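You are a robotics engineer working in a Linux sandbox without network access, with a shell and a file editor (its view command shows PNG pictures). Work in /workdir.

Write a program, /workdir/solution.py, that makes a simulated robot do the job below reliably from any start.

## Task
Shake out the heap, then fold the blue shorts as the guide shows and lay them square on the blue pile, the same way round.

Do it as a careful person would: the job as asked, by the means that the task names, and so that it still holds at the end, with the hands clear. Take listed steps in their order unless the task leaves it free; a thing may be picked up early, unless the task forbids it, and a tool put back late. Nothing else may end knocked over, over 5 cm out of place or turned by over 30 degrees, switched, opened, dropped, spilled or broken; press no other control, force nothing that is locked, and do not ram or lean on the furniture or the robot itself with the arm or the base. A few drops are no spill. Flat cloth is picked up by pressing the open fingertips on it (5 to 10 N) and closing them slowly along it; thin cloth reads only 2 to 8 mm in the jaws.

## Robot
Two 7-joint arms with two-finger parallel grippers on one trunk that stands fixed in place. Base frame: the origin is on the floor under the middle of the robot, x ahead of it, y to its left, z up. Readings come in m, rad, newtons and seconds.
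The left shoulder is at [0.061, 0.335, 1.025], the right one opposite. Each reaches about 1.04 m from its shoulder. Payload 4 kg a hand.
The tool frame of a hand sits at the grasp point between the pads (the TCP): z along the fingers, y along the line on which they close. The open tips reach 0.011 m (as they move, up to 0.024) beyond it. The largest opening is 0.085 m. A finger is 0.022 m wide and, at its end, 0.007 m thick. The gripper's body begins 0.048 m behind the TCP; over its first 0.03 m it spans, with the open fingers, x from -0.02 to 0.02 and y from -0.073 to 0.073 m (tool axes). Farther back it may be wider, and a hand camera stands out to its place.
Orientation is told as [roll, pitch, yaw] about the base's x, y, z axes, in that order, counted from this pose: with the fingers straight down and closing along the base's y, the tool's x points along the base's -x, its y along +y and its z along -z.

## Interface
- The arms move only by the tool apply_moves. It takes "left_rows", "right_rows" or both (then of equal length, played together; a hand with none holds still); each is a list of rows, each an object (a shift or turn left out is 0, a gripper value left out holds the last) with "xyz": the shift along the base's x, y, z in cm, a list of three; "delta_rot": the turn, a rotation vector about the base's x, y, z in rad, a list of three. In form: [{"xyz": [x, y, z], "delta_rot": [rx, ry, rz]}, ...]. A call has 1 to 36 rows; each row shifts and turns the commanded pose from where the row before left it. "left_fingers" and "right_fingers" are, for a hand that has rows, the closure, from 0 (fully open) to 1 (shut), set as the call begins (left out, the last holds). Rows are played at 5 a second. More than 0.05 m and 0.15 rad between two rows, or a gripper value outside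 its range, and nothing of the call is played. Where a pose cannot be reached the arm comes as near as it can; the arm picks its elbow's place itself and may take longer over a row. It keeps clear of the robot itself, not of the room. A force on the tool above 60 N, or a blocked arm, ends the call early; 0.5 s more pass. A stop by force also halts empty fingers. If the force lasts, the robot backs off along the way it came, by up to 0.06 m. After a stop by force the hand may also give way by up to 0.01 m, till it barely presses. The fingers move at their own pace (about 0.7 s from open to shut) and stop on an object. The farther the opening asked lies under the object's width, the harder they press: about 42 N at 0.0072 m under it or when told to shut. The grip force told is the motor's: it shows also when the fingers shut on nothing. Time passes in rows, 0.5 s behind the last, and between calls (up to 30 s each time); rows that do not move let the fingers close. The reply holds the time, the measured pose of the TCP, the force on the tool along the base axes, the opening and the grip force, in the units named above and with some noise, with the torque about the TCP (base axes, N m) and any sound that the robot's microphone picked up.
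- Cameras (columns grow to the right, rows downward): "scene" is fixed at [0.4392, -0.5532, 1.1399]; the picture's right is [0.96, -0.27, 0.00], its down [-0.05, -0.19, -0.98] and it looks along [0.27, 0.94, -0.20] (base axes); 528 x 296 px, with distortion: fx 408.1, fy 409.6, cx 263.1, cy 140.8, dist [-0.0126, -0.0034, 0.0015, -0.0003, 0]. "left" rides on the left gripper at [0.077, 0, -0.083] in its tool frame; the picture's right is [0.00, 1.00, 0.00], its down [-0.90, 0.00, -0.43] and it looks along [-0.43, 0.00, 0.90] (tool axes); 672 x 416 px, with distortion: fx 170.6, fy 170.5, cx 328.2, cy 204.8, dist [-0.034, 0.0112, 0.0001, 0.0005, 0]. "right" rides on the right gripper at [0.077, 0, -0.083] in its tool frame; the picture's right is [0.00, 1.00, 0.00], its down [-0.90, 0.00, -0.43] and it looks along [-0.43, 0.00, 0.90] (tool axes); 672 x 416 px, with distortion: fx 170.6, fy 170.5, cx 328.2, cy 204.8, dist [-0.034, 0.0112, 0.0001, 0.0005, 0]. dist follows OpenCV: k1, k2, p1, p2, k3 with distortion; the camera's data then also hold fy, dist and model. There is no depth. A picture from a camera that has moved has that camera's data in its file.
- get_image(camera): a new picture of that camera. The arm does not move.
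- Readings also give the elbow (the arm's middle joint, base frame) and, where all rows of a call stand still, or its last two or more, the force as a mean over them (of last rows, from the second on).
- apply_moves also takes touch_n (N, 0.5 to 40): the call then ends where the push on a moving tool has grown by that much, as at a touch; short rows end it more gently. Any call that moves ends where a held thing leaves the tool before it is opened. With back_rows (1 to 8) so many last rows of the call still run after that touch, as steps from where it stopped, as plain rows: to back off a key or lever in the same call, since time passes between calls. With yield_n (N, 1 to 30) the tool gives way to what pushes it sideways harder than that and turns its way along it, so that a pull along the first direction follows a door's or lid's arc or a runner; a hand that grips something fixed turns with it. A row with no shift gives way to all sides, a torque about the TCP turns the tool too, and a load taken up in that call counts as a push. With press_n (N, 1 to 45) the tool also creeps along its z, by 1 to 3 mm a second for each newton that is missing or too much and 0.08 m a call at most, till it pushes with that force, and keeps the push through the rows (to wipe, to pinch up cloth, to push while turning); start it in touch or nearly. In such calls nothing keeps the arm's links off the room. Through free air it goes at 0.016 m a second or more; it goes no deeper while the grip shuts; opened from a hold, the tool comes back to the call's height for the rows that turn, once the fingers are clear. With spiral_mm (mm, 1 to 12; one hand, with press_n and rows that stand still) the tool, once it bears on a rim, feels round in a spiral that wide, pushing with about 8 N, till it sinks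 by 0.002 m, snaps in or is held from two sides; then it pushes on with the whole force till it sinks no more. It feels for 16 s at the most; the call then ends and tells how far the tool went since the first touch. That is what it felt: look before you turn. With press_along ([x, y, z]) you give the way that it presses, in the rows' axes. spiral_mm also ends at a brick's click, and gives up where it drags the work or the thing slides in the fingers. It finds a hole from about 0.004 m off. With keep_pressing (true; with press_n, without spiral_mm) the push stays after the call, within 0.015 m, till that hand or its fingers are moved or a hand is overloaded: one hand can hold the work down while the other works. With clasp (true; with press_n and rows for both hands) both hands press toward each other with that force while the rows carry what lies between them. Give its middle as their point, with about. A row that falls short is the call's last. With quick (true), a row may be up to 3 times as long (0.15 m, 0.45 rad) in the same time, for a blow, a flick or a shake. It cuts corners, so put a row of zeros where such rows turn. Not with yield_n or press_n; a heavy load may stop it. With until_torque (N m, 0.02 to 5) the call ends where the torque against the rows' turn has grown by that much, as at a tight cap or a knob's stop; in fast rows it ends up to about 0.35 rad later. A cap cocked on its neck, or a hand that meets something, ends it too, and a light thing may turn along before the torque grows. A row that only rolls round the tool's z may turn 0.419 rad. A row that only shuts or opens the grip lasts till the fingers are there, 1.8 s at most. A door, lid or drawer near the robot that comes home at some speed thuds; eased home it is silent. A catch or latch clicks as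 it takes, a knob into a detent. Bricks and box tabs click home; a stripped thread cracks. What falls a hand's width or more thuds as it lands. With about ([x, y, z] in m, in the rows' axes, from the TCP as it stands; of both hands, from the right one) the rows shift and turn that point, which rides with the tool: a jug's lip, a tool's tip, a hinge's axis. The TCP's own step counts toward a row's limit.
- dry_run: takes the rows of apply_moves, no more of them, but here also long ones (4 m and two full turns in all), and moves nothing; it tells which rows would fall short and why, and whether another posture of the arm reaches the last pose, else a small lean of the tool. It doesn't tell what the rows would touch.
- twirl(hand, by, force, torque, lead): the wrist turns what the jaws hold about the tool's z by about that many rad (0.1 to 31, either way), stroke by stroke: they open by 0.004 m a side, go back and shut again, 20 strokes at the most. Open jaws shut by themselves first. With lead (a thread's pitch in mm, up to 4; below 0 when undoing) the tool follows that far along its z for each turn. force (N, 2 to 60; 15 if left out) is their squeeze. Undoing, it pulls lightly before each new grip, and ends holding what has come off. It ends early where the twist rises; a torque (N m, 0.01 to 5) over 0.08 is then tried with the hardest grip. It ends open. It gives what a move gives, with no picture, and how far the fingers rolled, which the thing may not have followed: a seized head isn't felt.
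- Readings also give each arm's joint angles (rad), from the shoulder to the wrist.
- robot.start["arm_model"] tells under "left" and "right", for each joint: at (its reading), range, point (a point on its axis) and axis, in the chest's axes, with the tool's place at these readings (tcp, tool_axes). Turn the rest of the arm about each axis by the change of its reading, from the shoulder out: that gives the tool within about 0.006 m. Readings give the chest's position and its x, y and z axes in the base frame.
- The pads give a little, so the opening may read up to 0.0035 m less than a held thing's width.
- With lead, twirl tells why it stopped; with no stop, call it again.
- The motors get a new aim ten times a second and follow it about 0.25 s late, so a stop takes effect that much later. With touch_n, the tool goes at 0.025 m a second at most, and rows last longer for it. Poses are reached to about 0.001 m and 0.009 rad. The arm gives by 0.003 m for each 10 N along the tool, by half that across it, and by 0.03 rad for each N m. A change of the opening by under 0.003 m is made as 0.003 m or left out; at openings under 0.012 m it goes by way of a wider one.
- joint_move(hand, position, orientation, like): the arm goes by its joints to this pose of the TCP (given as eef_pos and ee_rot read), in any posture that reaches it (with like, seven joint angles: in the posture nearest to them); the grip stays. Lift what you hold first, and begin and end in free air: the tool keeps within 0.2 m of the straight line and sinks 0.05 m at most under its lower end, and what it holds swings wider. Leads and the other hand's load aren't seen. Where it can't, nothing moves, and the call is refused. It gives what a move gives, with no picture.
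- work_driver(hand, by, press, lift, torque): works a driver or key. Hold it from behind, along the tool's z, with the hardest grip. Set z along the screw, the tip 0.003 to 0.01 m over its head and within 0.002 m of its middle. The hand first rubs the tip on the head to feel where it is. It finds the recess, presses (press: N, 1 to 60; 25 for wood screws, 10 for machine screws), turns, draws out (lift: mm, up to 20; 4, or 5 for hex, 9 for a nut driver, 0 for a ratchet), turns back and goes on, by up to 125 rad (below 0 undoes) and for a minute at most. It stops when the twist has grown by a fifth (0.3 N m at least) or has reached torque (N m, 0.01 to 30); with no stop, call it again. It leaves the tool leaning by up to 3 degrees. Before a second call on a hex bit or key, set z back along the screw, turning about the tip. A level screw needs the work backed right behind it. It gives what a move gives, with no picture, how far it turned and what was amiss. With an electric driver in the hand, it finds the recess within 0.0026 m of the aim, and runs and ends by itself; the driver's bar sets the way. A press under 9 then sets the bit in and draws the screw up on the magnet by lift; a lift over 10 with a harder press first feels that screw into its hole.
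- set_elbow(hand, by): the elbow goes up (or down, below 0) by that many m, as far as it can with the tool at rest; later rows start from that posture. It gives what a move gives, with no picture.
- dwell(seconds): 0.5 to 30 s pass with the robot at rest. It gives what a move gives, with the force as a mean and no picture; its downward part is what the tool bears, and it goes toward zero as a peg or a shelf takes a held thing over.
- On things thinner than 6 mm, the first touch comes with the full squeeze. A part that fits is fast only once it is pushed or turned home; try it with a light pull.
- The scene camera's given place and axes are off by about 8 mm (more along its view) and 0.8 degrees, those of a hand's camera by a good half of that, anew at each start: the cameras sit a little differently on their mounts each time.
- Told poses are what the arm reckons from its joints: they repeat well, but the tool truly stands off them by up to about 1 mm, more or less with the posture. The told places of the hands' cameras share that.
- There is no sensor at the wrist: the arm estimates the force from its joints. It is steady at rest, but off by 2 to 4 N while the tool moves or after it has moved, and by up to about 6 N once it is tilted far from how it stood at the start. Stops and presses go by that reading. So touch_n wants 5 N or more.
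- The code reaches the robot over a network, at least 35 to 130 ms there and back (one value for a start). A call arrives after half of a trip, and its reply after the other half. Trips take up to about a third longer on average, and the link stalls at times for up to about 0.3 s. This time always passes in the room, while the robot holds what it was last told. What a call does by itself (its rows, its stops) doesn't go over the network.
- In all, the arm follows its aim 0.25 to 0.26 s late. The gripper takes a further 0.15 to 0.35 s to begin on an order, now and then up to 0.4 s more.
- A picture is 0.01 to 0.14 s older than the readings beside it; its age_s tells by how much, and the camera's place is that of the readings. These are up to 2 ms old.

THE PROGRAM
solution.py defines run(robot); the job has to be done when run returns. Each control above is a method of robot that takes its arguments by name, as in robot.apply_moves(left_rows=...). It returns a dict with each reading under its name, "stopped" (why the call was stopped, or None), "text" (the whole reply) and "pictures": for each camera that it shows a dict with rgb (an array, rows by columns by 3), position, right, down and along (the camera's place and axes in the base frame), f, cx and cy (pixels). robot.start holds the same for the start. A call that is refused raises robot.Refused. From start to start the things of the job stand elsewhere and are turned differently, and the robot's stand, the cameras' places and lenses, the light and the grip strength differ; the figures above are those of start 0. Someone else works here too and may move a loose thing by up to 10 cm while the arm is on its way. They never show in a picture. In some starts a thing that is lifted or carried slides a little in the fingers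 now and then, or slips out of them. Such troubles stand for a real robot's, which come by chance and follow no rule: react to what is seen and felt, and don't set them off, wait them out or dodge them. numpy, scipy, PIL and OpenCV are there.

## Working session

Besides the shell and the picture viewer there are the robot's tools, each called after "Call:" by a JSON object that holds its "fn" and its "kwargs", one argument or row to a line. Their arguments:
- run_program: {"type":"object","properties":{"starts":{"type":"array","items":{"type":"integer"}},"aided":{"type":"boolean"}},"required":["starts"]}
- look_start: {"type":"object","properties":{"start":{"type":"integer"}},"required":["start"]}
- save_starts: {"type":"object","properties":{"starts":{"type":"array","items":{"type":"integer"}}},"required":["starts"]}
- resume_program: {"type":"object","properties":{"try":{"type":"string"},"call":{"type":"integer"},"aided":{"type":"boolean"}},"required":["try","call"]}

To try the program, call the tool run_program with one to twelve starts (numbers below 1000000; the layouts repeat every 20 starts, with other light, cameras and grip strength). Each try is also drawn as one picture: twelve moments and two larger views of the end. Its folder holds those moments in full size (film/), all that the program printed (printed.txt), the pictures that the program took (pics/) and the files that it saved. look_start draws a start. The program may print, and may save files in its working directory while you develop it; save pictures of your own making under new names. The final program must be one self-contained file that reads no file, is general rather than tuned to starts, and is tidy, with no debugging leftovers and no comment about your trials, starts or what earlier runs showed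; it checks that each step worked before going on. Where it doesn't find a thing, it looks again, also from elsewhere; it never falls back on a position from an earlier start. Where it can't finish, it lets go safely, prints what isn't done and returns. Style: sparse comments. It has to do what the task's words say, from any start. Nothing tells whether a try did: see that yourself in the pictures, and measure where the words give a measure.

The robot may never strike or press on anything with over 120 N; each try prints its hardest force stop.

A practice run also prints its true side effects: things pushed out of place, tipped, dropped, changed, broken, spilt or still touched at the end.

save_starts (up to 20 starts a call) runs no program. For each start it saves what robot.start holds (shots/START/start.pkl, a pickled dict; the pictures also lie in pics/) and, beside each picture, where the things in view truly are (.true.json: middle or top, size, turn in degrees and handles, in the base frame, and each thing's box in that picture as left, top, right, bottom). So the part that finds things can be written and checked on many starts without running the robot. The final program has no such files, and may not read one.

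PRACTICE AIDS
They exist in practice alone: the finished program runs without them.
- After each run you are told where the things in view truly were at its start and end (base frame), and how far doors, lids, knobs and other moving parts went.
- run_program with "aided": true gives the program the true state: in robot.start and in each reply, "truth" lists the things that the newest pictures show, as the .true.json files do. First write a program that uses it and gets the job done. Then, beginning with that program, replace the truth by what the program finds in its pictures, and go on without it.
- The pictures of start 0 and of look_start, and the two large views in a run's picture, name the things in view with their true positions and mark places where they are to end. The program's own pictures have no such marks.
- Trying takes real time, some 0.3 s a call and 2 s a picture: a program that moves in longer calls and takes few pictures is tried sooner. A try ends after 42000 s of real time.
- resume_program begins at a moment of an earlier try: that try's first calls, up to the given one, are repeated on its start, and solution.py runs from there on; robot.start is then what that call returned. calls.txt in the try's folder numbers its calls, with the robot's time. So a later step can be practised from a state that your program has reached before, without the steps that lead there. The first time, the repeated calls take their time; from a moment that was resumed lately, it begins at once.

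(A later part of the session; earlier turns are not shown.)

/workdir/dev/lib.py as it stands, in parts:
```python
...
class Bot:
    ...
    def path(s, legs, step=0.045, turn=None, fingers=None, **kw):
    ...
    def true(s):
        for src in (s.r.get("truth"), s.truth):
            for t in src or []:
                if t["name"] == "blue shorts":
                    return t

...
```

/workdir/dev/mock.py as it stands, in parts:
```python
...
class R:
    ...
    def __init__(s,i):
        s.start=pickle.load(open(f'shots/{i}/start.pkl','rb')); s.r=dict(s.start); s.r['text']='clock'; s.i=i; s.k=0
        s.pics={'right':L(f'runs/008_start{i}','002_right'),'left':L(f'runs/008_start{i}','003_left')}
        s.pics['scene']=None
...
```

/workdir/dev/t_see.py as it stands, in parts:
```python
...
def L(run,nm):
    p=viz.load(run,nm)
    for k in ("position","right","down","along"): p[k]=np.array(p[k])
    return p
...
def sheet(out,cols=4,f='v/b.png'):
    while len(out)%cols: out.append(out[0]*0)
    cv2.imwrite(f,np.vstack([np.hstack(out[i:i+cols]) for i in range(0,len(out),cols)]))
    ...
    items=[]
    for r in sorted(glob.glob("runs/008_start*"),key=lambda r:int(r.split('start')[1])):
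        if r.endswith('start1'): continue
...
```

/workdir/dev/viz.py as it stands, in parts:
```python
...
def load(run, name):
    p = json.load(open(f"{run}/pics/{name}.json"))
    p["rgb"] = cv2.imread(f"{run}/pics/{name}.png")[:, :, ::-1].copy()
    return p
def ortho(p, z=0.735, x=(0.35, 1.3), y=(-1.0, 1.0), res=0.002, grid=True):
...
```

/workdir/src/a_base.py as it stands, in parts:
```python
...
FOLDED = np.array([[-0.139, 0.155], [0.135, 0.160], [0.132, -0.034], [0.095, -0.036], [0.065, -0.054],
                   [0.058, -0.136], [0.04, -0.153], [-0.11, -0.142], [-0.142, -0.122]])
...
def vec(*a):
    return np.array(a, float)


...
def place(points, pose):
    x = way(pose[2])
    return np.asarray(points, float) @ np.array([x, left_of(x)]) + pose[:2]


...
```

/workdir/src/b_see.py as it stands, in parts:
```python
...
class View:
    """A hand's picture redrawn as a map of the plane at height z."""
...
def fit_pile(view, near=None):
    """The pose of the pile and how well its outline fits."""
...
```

Call:
{"fn": "run_program", "kwargs": {
  "starts": [0,2,16],
  "aided": true
}}

```text
start 0: the program ran to its end; ended at 158 s after 71 calls; force stops 0; side effects: none; picture: runs/009_start0/film.png
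truly, at the start (base frame, m): blue shorts middle [0.641, 0.435, 0.767], its own corners (two of the hem, then the upper outer ends) [[0.619, 0.484, 0.736], [0.604, 0.354, 0.736], [0.617, 0.365, 0.763], [0.591, 0.42, 0.737]], the middle of its top edge [0.672, 0.358, 0.803], 21% lying open; folded blue shorts middle [0.688, -0.013, 0.759], turned -66.0 degrees; folded blue shorts middle [0.669, -0.005, 0.743], turned -67.0 degrees
truly, at the end (base frame, m): blue shorts middle [0.641, 0.435, 0.767], its own corners (two of the hem, then the upper outer ends) [[0.619, 0.484, 0.736], [0.604, 0.354, 0.736], [0.617, 0.365, 0.763], [0.591, 0.42, 0.737]], the middle of its top edge [0.672, 0.358, 0.803], 21% lying open; folded blue shorts middle [0.688, -0.013, 0.759], turned -66.0 degrees
survey@82(0.21)
survey@99(0.21)
survey@112(0.21)
fold1@112
survey@131(0.21)
fold2@131
placed@153
#69 t=153 short test

start 2: the program ran to its end; ended at 123 s after 48 calls; force stops 0; side effects: none; picture: runs/009_start2/film.png
truly, at the start (base frame, m): blue shorts middle [0.641, 0.435, 0.767], its own corners (two of the hem, then the upper outer ends) [[0.62, 0.484, 0.736], [0.604, 0.354, 0.736], [0.617, 0.365, 0.763], [0.591, 0.42, 0.737]], the middle of its top edge [0.672, 0.358, 0.803], 21% lying open; folded blue shorts middle [0.668, 0.08, 0.759], turned -83.0 degrees; folded blue shorts middle [0.659, 0.079, 0.743], turned -84.0 degrees
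truly, at the end (base frame, m): blue shorts middle [0.641, 0.435, 0.767], its own corners (two of the hem, then the upper outer ends) [[0.62, 0.484, 0.736], [0.604, 0.354, 0.736], [0.617, 0.365, 0.763], [0.591, 0.42, 0.737]], the middle of its top edge [0.672, 0.358, 0.803], 21% lying open
survey@83(0.21)
survey@106(0.21)
survey@118(0.21)
fold1@118
#48 t=122 TROUBLE fold1 a hand did not get to the cloth
Traceback (most recent call last):
  File "solution.py", line 794, in run
    job.mask = fill(place([[0, 0], [.26, 0], [.44, 0.02], [.43, .29], [.25, .28], [0, .165]], held))
                    ~~~~~^^^^^^^^^^^^^^^^^^^^^^^^^^^^^^^^^^^^^^^^^^^^^^^^^^^^^^^^^^^^^^^^^^^^^^^^^^
  File "solution.py", line 58, in place
    x = way(pose[2])
            ~~~~^^^
TypeError: 'NoneType' object is not subscriptable

start 16: the program ran to its end; ended at 168 s after 74 calls; force stops 0; side effects: none; picture: runs/009_start16/film.png
truly, at the start (base frame, m): blue shorts middle [0.641, 0.435, 0.767], its own corners (two of the hem, then the upper outer ends) [[0.62, 0.484, 0.736], [0.604, 0.354, 0.736], [0.617, 0.365, 0.763], [0.591, 0.42, 0.737]], the middle of its top edge [0.672, 0.358, 0.803], 21% lying open; folded blue shorts middle [0.666, -0.045, 0.759], turned -103.0 degrees; folded blue shorts middle [0.66, -0.038, 0.743], turned -104.0 degrees
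truly, at the end (base frame, m): blue shorts middle [0.641, 0.435, 0.767], its own corners (two of the hem, then the upper outer ends) [[0.62, 0.484, 0.736], [0.604, 0.354, 0.736], [0.617, 0.365, 0.763], [0.591, 0.42, 0.737]], the middle of its top edge [0.672, 0.358, 0.803], 21% lying open; folded blue shorts middle [0.659, -0.037, 0.759], turned -104.0 degrees; folded blue shorts middle [0.659, -0.036, 0.743], turned -104.0 degrees
survey@83(0.21)
survey@102(0.21)
survey@118(0.21)
fold1@118
survey@141(0.21)
fold2@141
placed@164
#72 t=164 short test
```

```bash
cd /workdir; ls runs/009_start0; cat > dev/lg.py <<'E'
import sys,re,ast,glob
f=glob.glob(f"runs/{sys.argv[1]}_start{sys.argv[2]}/**/log.txt",recursive=True)[0]
lo,hi=(int(sys.argv[3]),int(sys.argv[4])) if len(sys.argv)>3 else (0,9999)
for l in open(f):
    m=re.match(r"#(\d+) t=(\d+)   \. (\w+) (\[\[.*?\]\]\]) ?(.*)",l)
    n=int(l.split()[0][1:])
    if not lo<=n<=hi: continue
    if m:
        d=ast.literal_eval(m[4]); s=''
        for h in d: s+=' | %.3f %.3f %.3f w%.1f F%d q %s'%(*h[0],h[1],sum(x*x for x in h[2])**.5,' '.join('%.1f'%q for q in h[3]))
        e=m[5].replace("hand out of reach, approached as far as the arm can:","").replace("the arm would meet the other arm","ARM").replace("short by","")
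        print('#'+m[1],m[2]+s,e[:230])
    else: print(l.strip()[:230])
E
python3 dev/lg.py 009 16 | grep -v " true "
```

```text
calls.txt
film
film.png
log.txt
pics
printed.txt
solution.py
#1 9 | 0.540 0.450 1.160 w85.3 F3 q -0.3 0.3 0.0 1.2 -0.1 1.5 0.3 | 0.373 0.053 1.016 w85.3 F1 q 0.9 0.5 0.0 1.3 -0.0 1.3 2.3 
#2 18 | 0.540 0.450 1.160 w85.3 F3 q -0.3 0.3 0.0 1.2 -0.1 1.5 0.3 | 0.540 0.000 1.160 w85.3 F1 q 0.8 0.6 0.4 0.7 -0.1 1.7 -0.5 
#3 18 | 0.540 0.450 1.160 w85.3 F3 q -0.3 0.3 0.0 1.2 -0.1 1.5 0.3 | 0.540 0.000 1.159 w85.3 F1 q 0.8 0.6 0.4 0.7 -0.1 1.7 -0.5 
#4 t=18 pile [0.668, -0.044, -0.18] 0.794
#5 t=18 pile [0.668, -0.044, -0.18] 0.796
#6 20 | 0.540 0.450 1.160 w85.3 F1 q -0.3 0.3 0.0 1.2 -0.1 1.5 0.3 | 0.539 -0.251 1.161 w85.3 F2 q 0.5 0.3 0.4 1.2 -0.1 1.5 -0.1 
#7 t=20 pile [0.668, -0.052, -0.18] 0.805
#7 t=20 ===== pick
#8 23 | 0.540 0.420 1.160 w85.3 F1 q -0.2 0.3 0.0 1.2 -0.0 1.5 0.2 | 0.541 -0.418 1.160 w85.3 F3 q 0.1 0.3 0.5 1.2 -0.2 1.5 0.3 
#9 t=23 heap left [0.598, 0.29]
#10 25 | 0.607 0.318 0.868 w70.5 F0 q 0.4 0.8 0.7 1.4 -0.6 1.1 -0.9 | 0.541 -0.418 1.160 w85.3 F3 q 0.1 0.3 0.5 1.2 -0.2 1.5 0.3 
#11 26 | 0.607 0.319 0.869 w70.5 F0 q 0.4 0.8 0.7 1.4 -0.6 1.1 -0.9 | 0.541 -0.418 1.160 w85.3 F3 q 0.1 0.3 0.5 1.2 -0.2 1.5 0.3 
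#12 28 | 0.607 0.319 0.869 w0.0 F0 q 0.4 0.8 0.7 1.4 -0.6 1.1 -0.9 | 0.541 -0.418 1.160 w85.3 F3 q 0.1 0.3 0.5 1.2 -0.2 1.5 0.3 
#12 t=28 ===== shake
#13 39 | 0.773 0.715 0.948 w0.0 F1 q -0.5 1.0 0.1 0.7 -0.1 1.0 0.1 | 0.616 -0.620 1.140 w85.3 F2 q -0.3 0.7 0.6 0.6 -0.4 1.7 0.2 
#14 42 | 0.771 0.717 0.947 w0.0 F2 q -0.5 1.0 0.1 0.7 -0.1 1.0 0.1 | 0.461 0.148 1.040 w85.3 F1 q 1.1 0.4 0.2 1.4 0.1 0.8 -0.4 
#15 t=42 trailed [0.57, 0.23] 0.0
#16 45 | 0.772 0.716 0.947 w0.0 F3 q -0.5 1.0 0.1 0.7 -0.1 1.0 0.1 | 0.579 0.243 0.863 w60.3 F3 q 0.8 1.2 0.0 0.5 -0.0 1.2 0.1 
#17 46 | 0.772 0.716 0.947 w0.0 F3 q -0.5 1.0 0.1 0.7 -0.1 1.0 0.1 | 0.579 0.242 0.863 w60.3 F3 q 0.8 1.2 0.0 0.5 -0.0 1.2 0.1 
#18 48 | 0.772 0.716 0.947 w0.0 F3 q -0.5 1.0 0.1 0.7 -0.1 1.0 0.1 | 0.579 0.242 0.863 w0.0 F3 q 0.8 1.2 0.0 0.5 -0.0 1.2 0.1 
#19 49 | 0.772 0.716 0.947 w60.9 F3 q -0.5 1.0 0.1 0.7 -0.1 1.0 0.1 | 0.579 0.243 0.863 w0.0 F3 q 0.8 1.2 0.0 0.5 -0.0 1.2 0.1 
#20 60 | 0.616 0.618 1.140 w85.3 F2 q -0.4 0.7 0.1 0.6 -0.1 1.7 0.0 | 0.869 -0.675 0.943 w0.0 F2 q -0.3 1.1 0.4 0.6 -0.5 0.8 0.2 
#21 64 | 0.460 -0.252 1.040 w85.3 F2 q 0.9 0.7 -0.2 1.0 0.5 1.0 -0.7 | 0.868 -0.676 0.948 w0.0 F2 q -0.3 1.1 0.4 0.6 -0.4 0.8 0.2 
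#22 t=64 trailed [0.6, -0.334] 0.0
#23 65 | 0.608 -0.343 0.768 w60.3 F4 q 0.8 1.3 -0.3 0.6 0.4 0.7 -0.2 | 0.868 -0.676 0.948 w0.0 F1 q -0.3 1.1 0.4 0.6 -0.4 0.8 0.2 
#24 66 | 0.608 -0.344 0.768 w60.3 F3 q 0.8 1.3 -0.3 0.6 0.4 0.7 -0.2 | 0.868 -0.676 0.948 w0.0 F1 q -0.3 1.1 0.4 0.6 -0.4 0.8 0.2 
#25 68 | 0.608 -0.344 0.768 w0.0 F3 q 0.8 1.3 -0.3 0.6 0.4 0.7 -0.2 | 0.868 -0.676 0.948 w0.0 F1 q -0.3 1.1 0.4 0.6 -0.4 0.8 0.2 
#25 t=68 span 0.499
#26 77 | 0.837 -0.168 0.796 w0.0 F3 q 0.7 1.4 0.0 0.6 0.7 0.5 -0.6 | 0.839 -0.668 0.792 w0.0 F2 q -0.4 1.3 0.3 0.6 -0.7 0.9 0.4 
#27 79 | 0.835 -0.167 0.788 w40.0 F3 q 0.7 1.4 0.0 0.6 0.7 0.4 -0.7 | 0.840 -0.669 0.792 w40.0 F3 q -0.4 1.3 0.3 0.6 -0.7 0.9 0.4 
#28 80 | 0.816 -0.160 0.886 w40.0 F3 q 0.7 1.2 0.0 0.7 0.7 0.5 -0.6 | 0.826 -0.668 0.899 w40.0 F2 q -0.4 1.1 0.3 0.6 -0.6 1.0 0.3 
#29 83 | 0.540 -0.024 1.167 w85.3 F0 q 0.7 0.6 -0.0 0.6 0.2 1.8 -0.7 | 0.541 -0.421 1.163 w85.3 F1 q 0.1 0.3 0.4 1.2 -0.2 1.5 0.3 
#30 t=83 pile [0.664, -0.044, -0.18] 0.817
#31 t=83 survey 0.163
#31 t=83 ===== spread
#31 t=83 waist [0.565, -0.475, 0.08] [[0.55, -0.31], [0.58, -0.64]] [[-1.457, 0.332], [-1.484, 0.056]]
#32 87 | 0.576 -0.319 0.770 w45.2 F1 q 0.7 1.3 -0.5 0.6 0.2 0.9 0.7 | 0.603 -0.621 0.766 w45.2 F2 q -0.2 1.1 0.6 1.2 -0.6 1.1 -0.6 
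#33 88 | 0.576 -0.319 0.769 w45.2 F1 q 0.7 1.3 -0.5 0.6 0.2 0.9 0.7 | 0.602 -0.620 0.766 w45.2 F1 q -0.2 1.1 0.6 1.2 -0.6 1.1 -0.6 
#34 90 | 0.576 -0.319 0.769 w0.0 F1 q 0.7 1.3 -0.5 0.6 0.2 0.9 0.7 | 0.602 -0.620 0.766 w0.0 F1 q -0.2 1.1 0.6 1.2 -0.6 1.1 -0.6 
#35 96 | 0.480 -0.276 0.773 w0.0 F2 q 1.1 1.2 -0.1 0.9 0.6 1.0 0.1 | 0.481 -0.583 0.774 w0.0 F2 q -0.6 0.7 0.2 2.1 -1.8 0.5 0.8 
#36 98 | 0.480 -0.276 0.773 w40.0 F2 q 1.1 1.2 -0.1 0.9 0.6 1.0 0.1 | 0.481 -0.583 0.774 w40.0 F2 q -0.6 0.7 0.2 2.1 -1.8 0.5 0.8 
#37 100 | 0.468 -0.276 0.883 w40.0 F1 q 1.1 1.0 -0.1 0.8 0.6 1.1 0.2 | 0.469 -0.583 0.885 w40.0 F1 q -0.4 0.5 0.6 2.1 -1.2 0.6 0.3 
#38 102 | 0.540 -0.015 1.161 w85.3 F1 q 0.7 0.6 0.1 0.6 0.1 1.7 -0.6 | 0.540 -0.421 1.160 w85.3 F1 q 0.2 0.3 0.7 1.2 -0.3 1.5 0.4 
#39 t=102 pile [0.664, -0.044, -0.18] 0.818
#40 t=102 survey 0.181
#40 t=102 ===== tug
#41 106 | 0.540 -0.015 1.161 w85.3 F1 q 0.7 0.6 0.1 0.6 0.1 1.7 -0.6 | 0.869 -0.606 0.768 w40.3 F2 q 0.0 1.4 1.0 0.6 -0.6 0.8 -0.7 
#42 107 | 0.540 -0.015 1.161 w85.3 F1 q 0.7 0.6 0.1 0.6 0.1 1.7 -0.6 | 0.869 -0.606 0.768 w40.3 F2 q 0.0 1.4 1.0 0.6 -0.6 0.8 -0.7 
#43 109 | 0.540 -0.015 1.161 w85.3 F1 q 0.7 0.6 0.1 0.6 0.1 1.7 -0.6 | 0.869 -0.606 0.768 w0.0 F2 q 0.0 1.4 1.0 0.6 -0.6 0.8 -0.7 
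#44 111 | 0.540 -0.015 1.161 w85.3 F0 q 0.7 0.6 0.1 0.6 0.1 1.7 -0.6 | 0.863 -0.687 0.768 w0.0 F3 q -0.3 1.3 0.6 0.6 -0.7 0.7 -0.2 
#45 113 | 0.540 -0.015 1.161 w85.3 F0 q 0.7 0.6 0.1 0.6 0.1 1.7 -0.6 | 0.862 -0.687 0.767 w29.9 F3 q -0.3 1.3 0.6 0.6 -0.7 0.7 -0.2 
#46 115 | 0.540 -0.015 1.160 w85.3 F1 q 0.7 0.6 0.1 0.6 0.1 1.7 -0.6 | 0.849 -0.682 0.875 w29.9 F4 q -0.3 1.2 0.6 0.7 -0.7 0.8 -0.2 
#47 118 | 0.540 -0.012 1.161 w85.3 F0 q 0.7 0.6 0.1 0.7 0.1 1.7 -0.6 | 0.541 -0.420 1.163 w85.3 F1 q 0.1 0.3 0.5 1.2 -0.2 1.5 0.3 
#48 t=118 pile [0.664, -0.04, -0.18] 0.818
#49 t=118 survey 0.181
#49 t=118 ===== fold1
#49 t=118 fold1 {'left': [0.484, -0.43], 'right': [0.88, -0.43]} {'left': 0.045, 'right': 0.08} [[-1.515, 0.488], [-0.015, 0.18]]
#50 122 | 0.484 -0.424 0.768 w45.2 F2 q 0.8 1.4 -0.5 0.6 0.1 0.7 0.6 | 0.876 -0.430 0.770 w80.3 F3 q -0.0 1.3 0.4 0.6 -0.5 0.9 0.3 
#51 123 | 0.484 -0.424 0.768 w45.2 F2 q 0.8 1.4 -0.5 0.6 0.1 0.7 0.6 | 0.876 -0.430 0.769 w80.3 F3 q -0.0 1.3 0.4 0.6 -0.5 0.9 0.3 
#52 124 | 0.484 -0.424 0.767 w0.0 F2 q 0.8 1.4 -0.5 0.6 0.1 0.7 0.6 | 0.876 -0.430 0.769 w0.0 F3 q -0.0 1.3 0.4 0.6 -0.5 0.9 0.3 
#53 126 | 0.480 -0.405 0.863 w0.0 F2 q 1.0 1.2 -0.3 0.6 0.3 0.8 0.4 | 0.862 -0.409 0.897 w0.0 F2 q 0.0 1.1 0.4 0.6 -0.4 1.1 0.2 ['left  row 3 (row 3: ARM;  0.015 m and 0.035 rad)']
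#54 t=126 hang1
#55 132 | 0.762 -0.162 0.772 w0.0 F2 q 0.4 1.3 -0.5 0.7 0.5 0.7 1.7 | 0.470 -0.410 0.775 w0.0 F2 q 0.5 0.7 0.5 2.3 -0.9 -0.1 -1.7 
#56 134 | 0.763 -0.162 0.776 w34.5 F5 q 0.4 1.3 -0.5 0.7 0.5 0.7 1.7 | 0.468 -0.410 0.775 w34.8 F2 q 0.5 0.7 0.5 2.3 -0.9 -0.2 -1.7 
#57 137 | 0.754 -0.150 0.885 w34.8 F2 q 0.4 1.2 -0.6 0.7 0.5 0.8 1.7 | 0.461 -0.401 0.887 w34.8 F2 q 1.0 0.6 1.3 2.3 -0.6 0.4 -1.8 
#58 141 | 0.539 -0.011 1.158 w85.3 F1 q 0.9 0.6 0.6 0.7 -0.3 1.7 -0.5 | 0.541 -0.421 1.160 w85.3 F1 q -0.1 0.3 0.2 1.2 -0.1 1.5 0.3 
#59 t=141 pile [0.66, -0.036, -0.22] 0.83
#60 t=141 survey 0.038
#60 t=141 ===== fold2
#60 t=141 fold2 [0.785, -0.157, 3.842] [0.78, -0.36, 6.923] [[0.582, -0.327], [0.751, -0.553]] 0.025
#61 144 | 0.593 -0.342 0.769 w45.2 F1 q 1.0 1.3 0.3 0.6 -0.4 0.8 0.2 | 0.735 -0.532 0.766 w45.2 F1 q -0.2 1.2 0.3 0.7 -0.3 1.2 -0.5 
#62 145 | 0.593 -0.342 0.769 w45.2 F1 q 1.0 1.3 0.3 0.6 -0.4 0.8 0.2 | 0.735 -0.532 0.766 w45.2 F1 q -0.2 1.2 0.3 0.7 -0.3 1.2 -0.5 
#63 147 | 0.593 -0.342 0.769 w0.0 F1 q 1.0 1.3 0.3 0.6 -0.4 0.8 0.2 | 0.735 -0.532 0.766 w0.0 F1 q -0.2 1.2 0.3 0.7 -0.3 1.2 -0.5 
#64 151 | 0.774 0.065 1.116 w0.0 F2 q 0.4 0.8 0.2 0.6 -0.2 1.2 1.5 | 0.725 -0.171 1.119 w0.0 F2 q 0.5 0.7 0.5 0.7 -0.3 1.4 -1.9 
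#65 t=151 hang2
#66 156 | 0.560 0.116 0.803 w0.0 F2 q 0.7 0.7 0.2 2.2 -0.2 -0.5 1.4 | 0.509 -0.117 0.802 w0.0 F3 q 1.4 0.9 0.8 2.2 -0.3 -0.1 -2.4 
#67 t=156 laid2
#68 158 | 0.560 0.115 0.804 w29.9 F2 q 0.7 0.7 0.2 2.2 -0.2 -0.5 1.4 | 0.509 -0.117 0.802 w29.9 F2 q 1.4 0.9 0.8 2.2 -0.3 -0.1 -2.4 
#69 160 | 0.545 0.119 0.912 w29.9 F2 q 0.8 0.4 0.4 2.2 -0.3 -0.2 1.5 | 0.492 -0.114 0.909 w29.9 F2 q 1.7 0.7 1.2 2.2 -0.3 0.2 -2.2 
#69 t=160 ===== check
#70 164 | 0.539 0.451 1.159 w85.3 F3 q 0.4 0.4 1.1 1.2 -0.5 1.6 0.6 | 0.540 -0.036 1.159 w85.3 F2 q 0.7 0.5 0.1 0.8 0.0 1.6 -0.6 
#72 t=164 placed
#72 t=164 short test
#73 165 | 0.539 0.451 1.159 w85.3 F2 q 0.4 0.4 1.1 1.2 -0.5 1.6 0.6 | 0.633 -0.036 1.159 w85.3 F3 q 0.5 0.9 0.1 0.0 -0.0 2.0 -0.5 ['right  row 3 (row 3: joint 4, 6 at its end (1 is at the shoulder);  0.027 m and 0.0 rad)']
#74 168 | 0.539 0.451 1.159 w85.3 F3 q 0.4 0.4 1.1 1.2 -0.5 1.6 0.6 | 0.513 -0.036 1.159 w85.3 F2 q 0.7 0.4 0.1 0.9 0.0 1.6 -0.6 
```

```bash
cd /workdir; python3 dev/lg.py 009 2 30 50 | grep -v " true " | cut -c1-260; python3 dev/lg.py 009 0 | grep -E "row|pile| true \[\[\[0.6[0-9]*, -?0.0" | cut -c1-330;  cat > dev/t_pile.py <<'E'
import sys; sys.path.insert(0,'dev')
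from t_see import *
import pickle
out=[]
items=[(r,'002_right') for r in sorted(glob.glob("runs/008_start*"),key=lambda r:int(r.split('start')[1]))]+[('runs/009_start16','004_right'),('runs/009_start16','030_left'),('runs/009_start16','059_left')]
for r,n in items:
    p=L(r,n); pile,q=fit_pile(View(p,0.76))
    i=int(r.split('start')[1]); t=[x for x in json.load(open(glob.glob(f'shots/{i}/pics/*scene*.true.json')[0]))['things'] if x['name'].startswith('folded')][0]
    print(i,(pile[:2]-t['centre'][:2]).round(3),round(np.degrees(pile[2])-90-t['yaw'],1),round(q,3))
    res=0.0012; x1,y1=pile[0]+0.22,pile[1]+0.22
    im=cv2.convertScaleAbs(viz.ortho(p,0.765,(x1-0.44,x1),(y1-0.44,y1),res,grid=False),alpha=1.3)[:360,:360].copy()
    for P,c in ((pile,(0,255,0)),(vec(*t['centre'][:2],np.radians(t['yaw']+90)),(0,0,255))):
        cv2.polylines(im,[np.array([(int((y1-a[1])/res),int((x1-a[0])/res)) for a in place(FOLDED,P)])],True,c)
    cv2.putText(im,r[5:],(4,16),0,0.5,(0,0,255),1); out.append(im)
sheet(out,5)
E
python3 dev/t_pile.py
```

```text
#30 86 | 0.574 -0.319 0.769 w45.2 F1 q 0.6 1.4 -0.8 0.6 0.5 0.9 0.6 | 0.603 -0.620 0.767 w45.2 F2 q -0.3 1.0 0.4 1.2 -0.4 1.0 -0.7 
#31 88 | 0.574 -0.319 0.769 w45.2 F1 q 0.6 1.4 -0.8 0.6 0.5 0.9 0.6 | 0.603 -0.620 0.766 w45.2 F2 q -0.3 1.0 0.4 1.2 -0.4 1.0 -0.7 
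#32 89 | 0.574 -0.319 0.769 w0.0 F1 q 0.6 1.4 -0.8 0.6 0.5 0.9 0.6 | 0.603 -0.620 0.766 w0.0 F2 q -0.3 1.0 0.4 1.2 -0.4 1.0 -0.7 
#33 100 | 0.481 -0.206 0.772 w0.0 F2 q 1.0 1.0 -0.3 1.2 0.9 0.9 -0.1 | 0.481 -0.513 0.772 w0.0 F2 q -1.2 0.9 -0.8 2.2 -0.9 -0.4 0.1 
#34 101 | 0.481 -0.206 0.772 w40.0 F1 q 1.0 1.0 -0.3 1.2 0.9 0.9 -0.1 | 0.481 -0.513 0.772 w40.0 F2 q -1.2 0.9 -0.8 2.2 -0.9 -0.4 0.1 
#35 103 | 0.469 -0.206 0.884 w40.0 F2 q 1.0 0.9 -0.3 1.2 0.8 1.0 -0.0 | 0.469 -0.513 0.884 w40.0 F1 q -0.7 0.4 -0.1 2.2 -1.0 0.3 -0.1 
#36 106 | 0.540 0.109 1.159 w85.2 F2 q 0.4 0.4 -0.2 1.0 0.2 1.6 -0.5 | 0.540 -0.421 1.160 w85.2 F1 q -0.1 0.3 0.1 1.2 -0.1 1.5 0.2 
#37 t=106 pile [0.672, 0.08, 0.14] 0.935
#38 t=106 survey 0.181
#38 t=106 ===== tug
#39 109 | 0.539 0.108 1.160 w85.2 F1 q 0.4 0.4 -0.2 1.0 0.2 1.6 -0.5 | 0.871 -0.537 0.767 w39.6 F2 q 0.0 1.3 0.5 0.6 -0.0 0.8 -0.9 
#40 110 | 0.539 0.108 1.160 w85.2 F1 q 0.4 0.4 -0.2 1.0 0.2 1.6 -0.5 | 0.870 -0.537 0.767 w39.6 F3 q 0.0 1.3 0.5 0.6 -0.0 0.8 -0.9 
#41 111 | 0.539 0.108 1.160 w85.2 F1 q 0.4 0.4 -0.2 1.0 0.2 1.6 -0.5 | 0.870 -0.537 0.767 w0.0 F3 q 0.0 1.3 0.5 0.6 -0.0 0.8 -0.9 
#42 113 | 0.539 0.109 1.160 w85.2 F1 q 0.4 0.4 -0.2 1.0 0.2 1.6 -0.5 | 0.865 -0.620 0.770 w0.0 F2 q -0.3 1.3 0.2 0.6 -0.2 0.7 -0.5 
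#43 114 | 0.539 0.109 1.160 w85.2 F1 q 0.4 0.4 -0.2 1.0 0.2 1.6 -0.5 | 0.863 -0.618 0.768 w30.0 F1 q -0.3 1.3 0.2 0.6 -0.2 0.7 -0.5 
#44 116 | 0.540 0.109 1.160 w85.2 F1 q 0.4 0.4 -0.2 1.0 0.2 1.6 -0.5 | 0.851 -0.613 0.880 w30.0 F2 q -0.3 1.1 0.2 0.6 -0.2 0.9 -0.5 
#45 118 | 0.540 0.111 1.159 w85.2 F2 q 0.4 0.4 -0.2 1.0 0.2 1.6 -0.5 | 0.542 -0.420 1.158 w85.2 F1 q -0.2 0.3 -0.0 1.2 -0.0 1.5 0.2 
#46 t=118 pile [0.672, 0.08, 0.14] 0.93
#47 t=118 survey 0.181
#47 t=118 ===== fold1
#47 t=118 fold1 {'left': [0.49, -0.36], 'right': [0.88, -0.36]} {'left': 0.045, 'right': 0.08} [[-0.217, 0.617], [0.02, 0.152]]
#48 122 | 0.489 -0.319 0.864 w45.2 F2 q 1.1 1.1 -0.0 0.8 0.6 1.0 -1.2 | 0.876 -0.361 0.837 w80.3 F2 q -0.1 1.2 -0.4 0.5 0.3 1.1 -0.0 ['left  row 7 (row 7: ARM;  0.048 m and 0.035 rad)']
#48 t=122 TROUBLE fold1 a hand did not get to the cloth
#4 t=19 pile [0.692, -0.012, 0.42] 0.891
#4 t=19     true [[[0.688, -0.013, 0.759], -66.0], [[0.669, -0.005, 0.743], -67.0]]
#27 t=82 pile [0.692, -0.012, 0.42] 0.889
#27 t=82     true [[[0.688, -0.013, 0.759], -66.0], [[0.669, -0.005, 0.743], -67.0]]
#36 t=99 pile [0.692, -0.016, 0.42] 0.884
#36 t=99     true [[[0.688, -0.013, 0.759], -66.0], [[0.669, -0.005, 0.743], -67.0]]
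#45 t=112 pile [0.692, -0.016, 0.42] 0.889
#45 t=112     true [[[0.688, -0.013, 0.759], -66.0], [[0.669, -0.005, 0.743], -67.0]]
#50 120 | 0.480 -0.404 0.862 w0.0 F2 q 0.9 1.2 -0.5 0.6 0.6 0.9 0.3 | 0.861 -0.409 0.898 w0.0 F0 q 0.0 1.1 0.4 0.6 -0.4 1.1 0.2 ['left  row 3 (row 3: ARM;  0.016 m and 0.035 rad)']
#56 t=131 pile [0.692, -0.012, 0.42] 0.884
#56 t=131     true [[[0.688, -0.013, 0.759], -66.0], [[0.669, -0.005, 0.743], -67.0]]
#70 155 | 0.541 0.448 1.159 w85.1 F1 q 0.3 0.4 1.0 1.2 -0.4 1.6 0.6 | 0.619 -0.013 1.160 w85.1 F2 q 0.6 0.9 0.1 0.0 0.1 2.0 -0.5 ['right  row 3 (row 3: joint 4, 6 at its end (1 is at the shoulder);  0.039 m and 0.0 rad)']
0 [ 0.    -0.003] 0.1 0.885
1 [ 0.001 -0.006] -0.1 0.88
2 [0.    0.004] 2.2 0.854
3 [0.007 0.001] -3.3 0.835
4 [ 0.002 -0.003] -1.3 0.933
5 [0.005 0.   ] 0.0 0.916
6 [0.006 0.004] 1.3 0.871
8 [-0.006 -0.001] 0.3 0.842
9 [ 0.006 -0.002] -2.7 0.872
13 [ 0.005 -0.004] 1.3 0.899
14 [0.006 0.   ] 0.3 0.899
19 [ 0.009 -0.005] -1.3 0.856Traceback (most recent call last):
  File "/workdir/dev/t_pile.py", line 7, in <module>
    p=L(r,n); pile,q=fit_pile(View(p,0.76))
  File "/workdir/dev/t_see.py", line 5, in L
    p=viz.load(run,nm)
  File "/workdir/dev/viz.py", line 15, in load
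    p = json.load(open(f"{run}/pics/{name}.json"))
                  ~~~~^^^^^^^^^^^^^^^^^^^^^^^^^^^
FileNotFoundError: [Errno 2] No such file or directory: 'runs/009_start16/pics/004_right.json'
```

View /workdir/v/b.png

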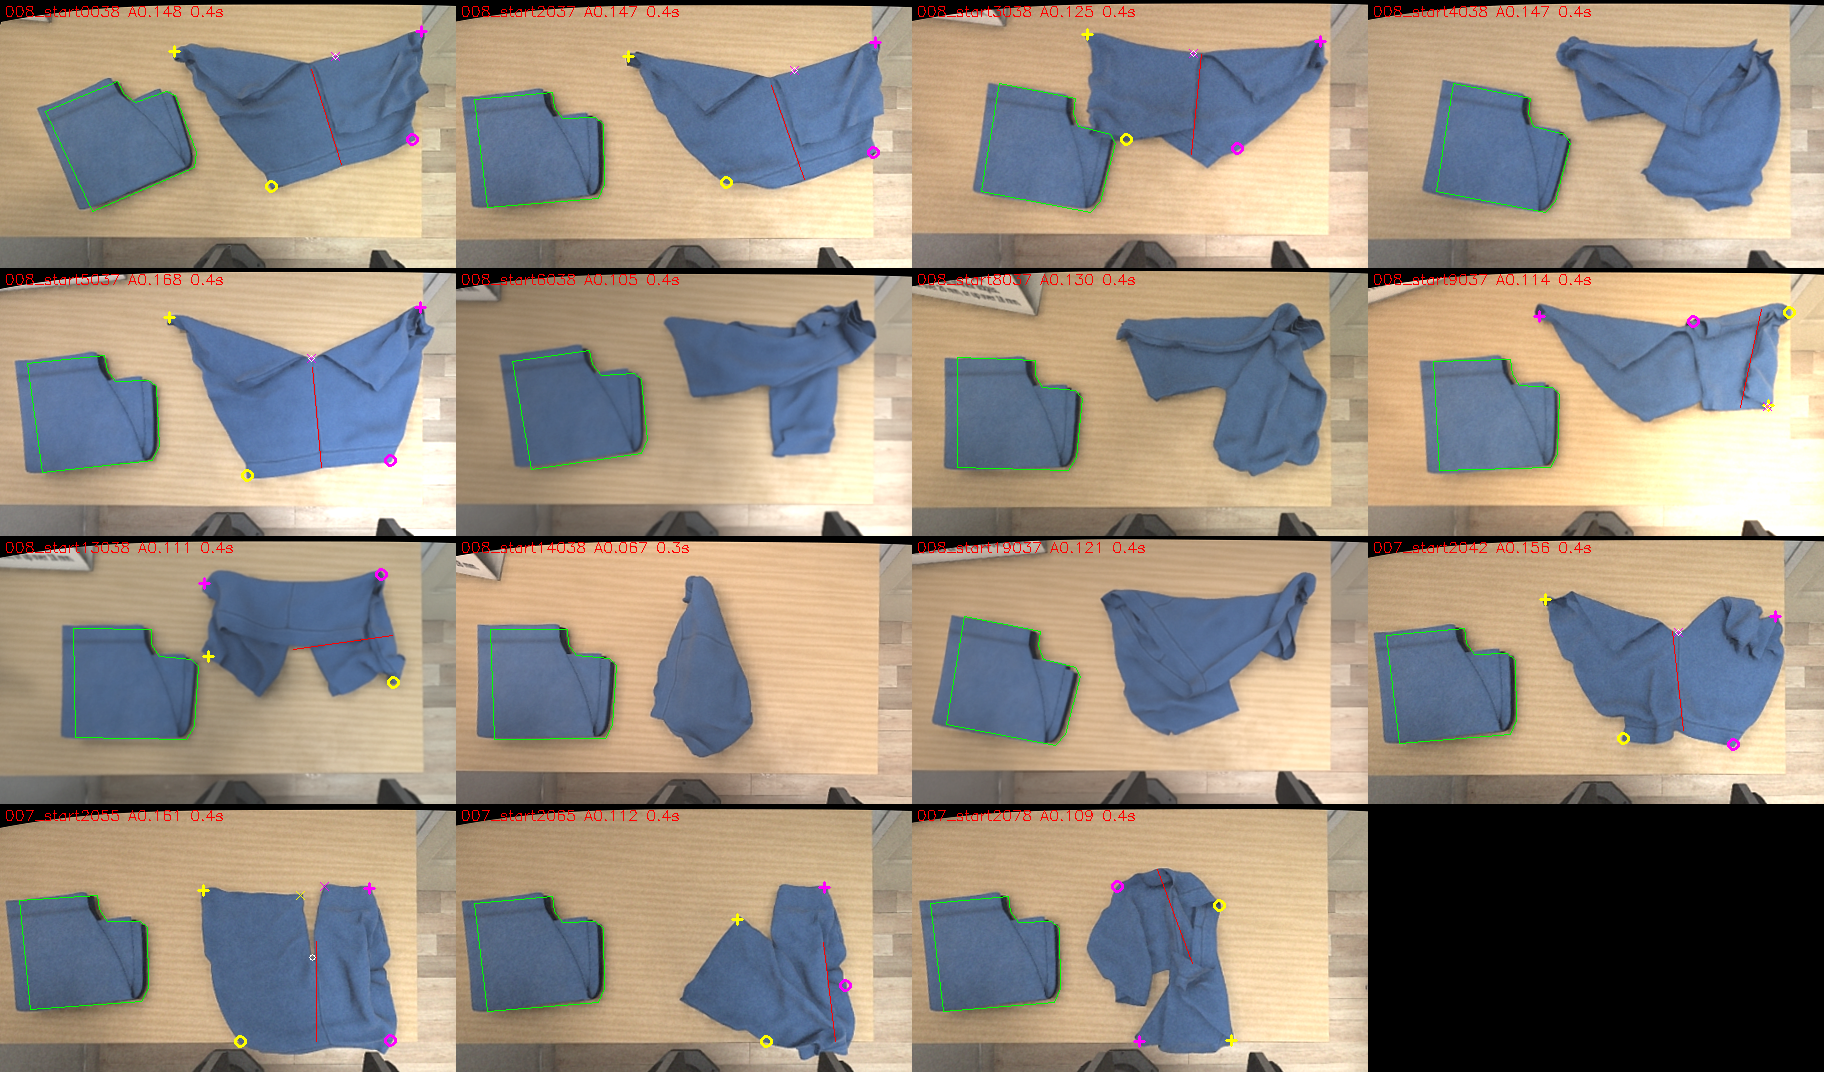

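```bash
cd /workdir; ls runs/009_start16/pics | grep png | tr '\n' ' '; sed -i "s/\[('runs\/009_start16','004_right').*\]$/[('runs\/009_start16',os.path.basename(f)[:-4]) for f in np.array(sorted(glob.glob('runs\/009_start16\/pics\/*.png')))[[3,5,-2]]]/" dev/t_pile.py; python3 dev/t_pile.py | tail -3
```

```text
000_left.png 000_right.png 000_scene.png 006_right.png 007_right.png 009_right.png 011_left.png 019_right.png 028_left.png 039_left.png 040_right.png 051_left.png 052_right.png 062_left.png 063_right.png 069_scene.png 075_left.png 076_right.png 082_scene.png 084_scene.png 088_right.png 089_scene.png 16 [0.002 0.001] 2.7 0.794
16 [ 0.002 -0.007] 2.7 0.805
16 [-0.002  0.005] 2.7 0.812
```

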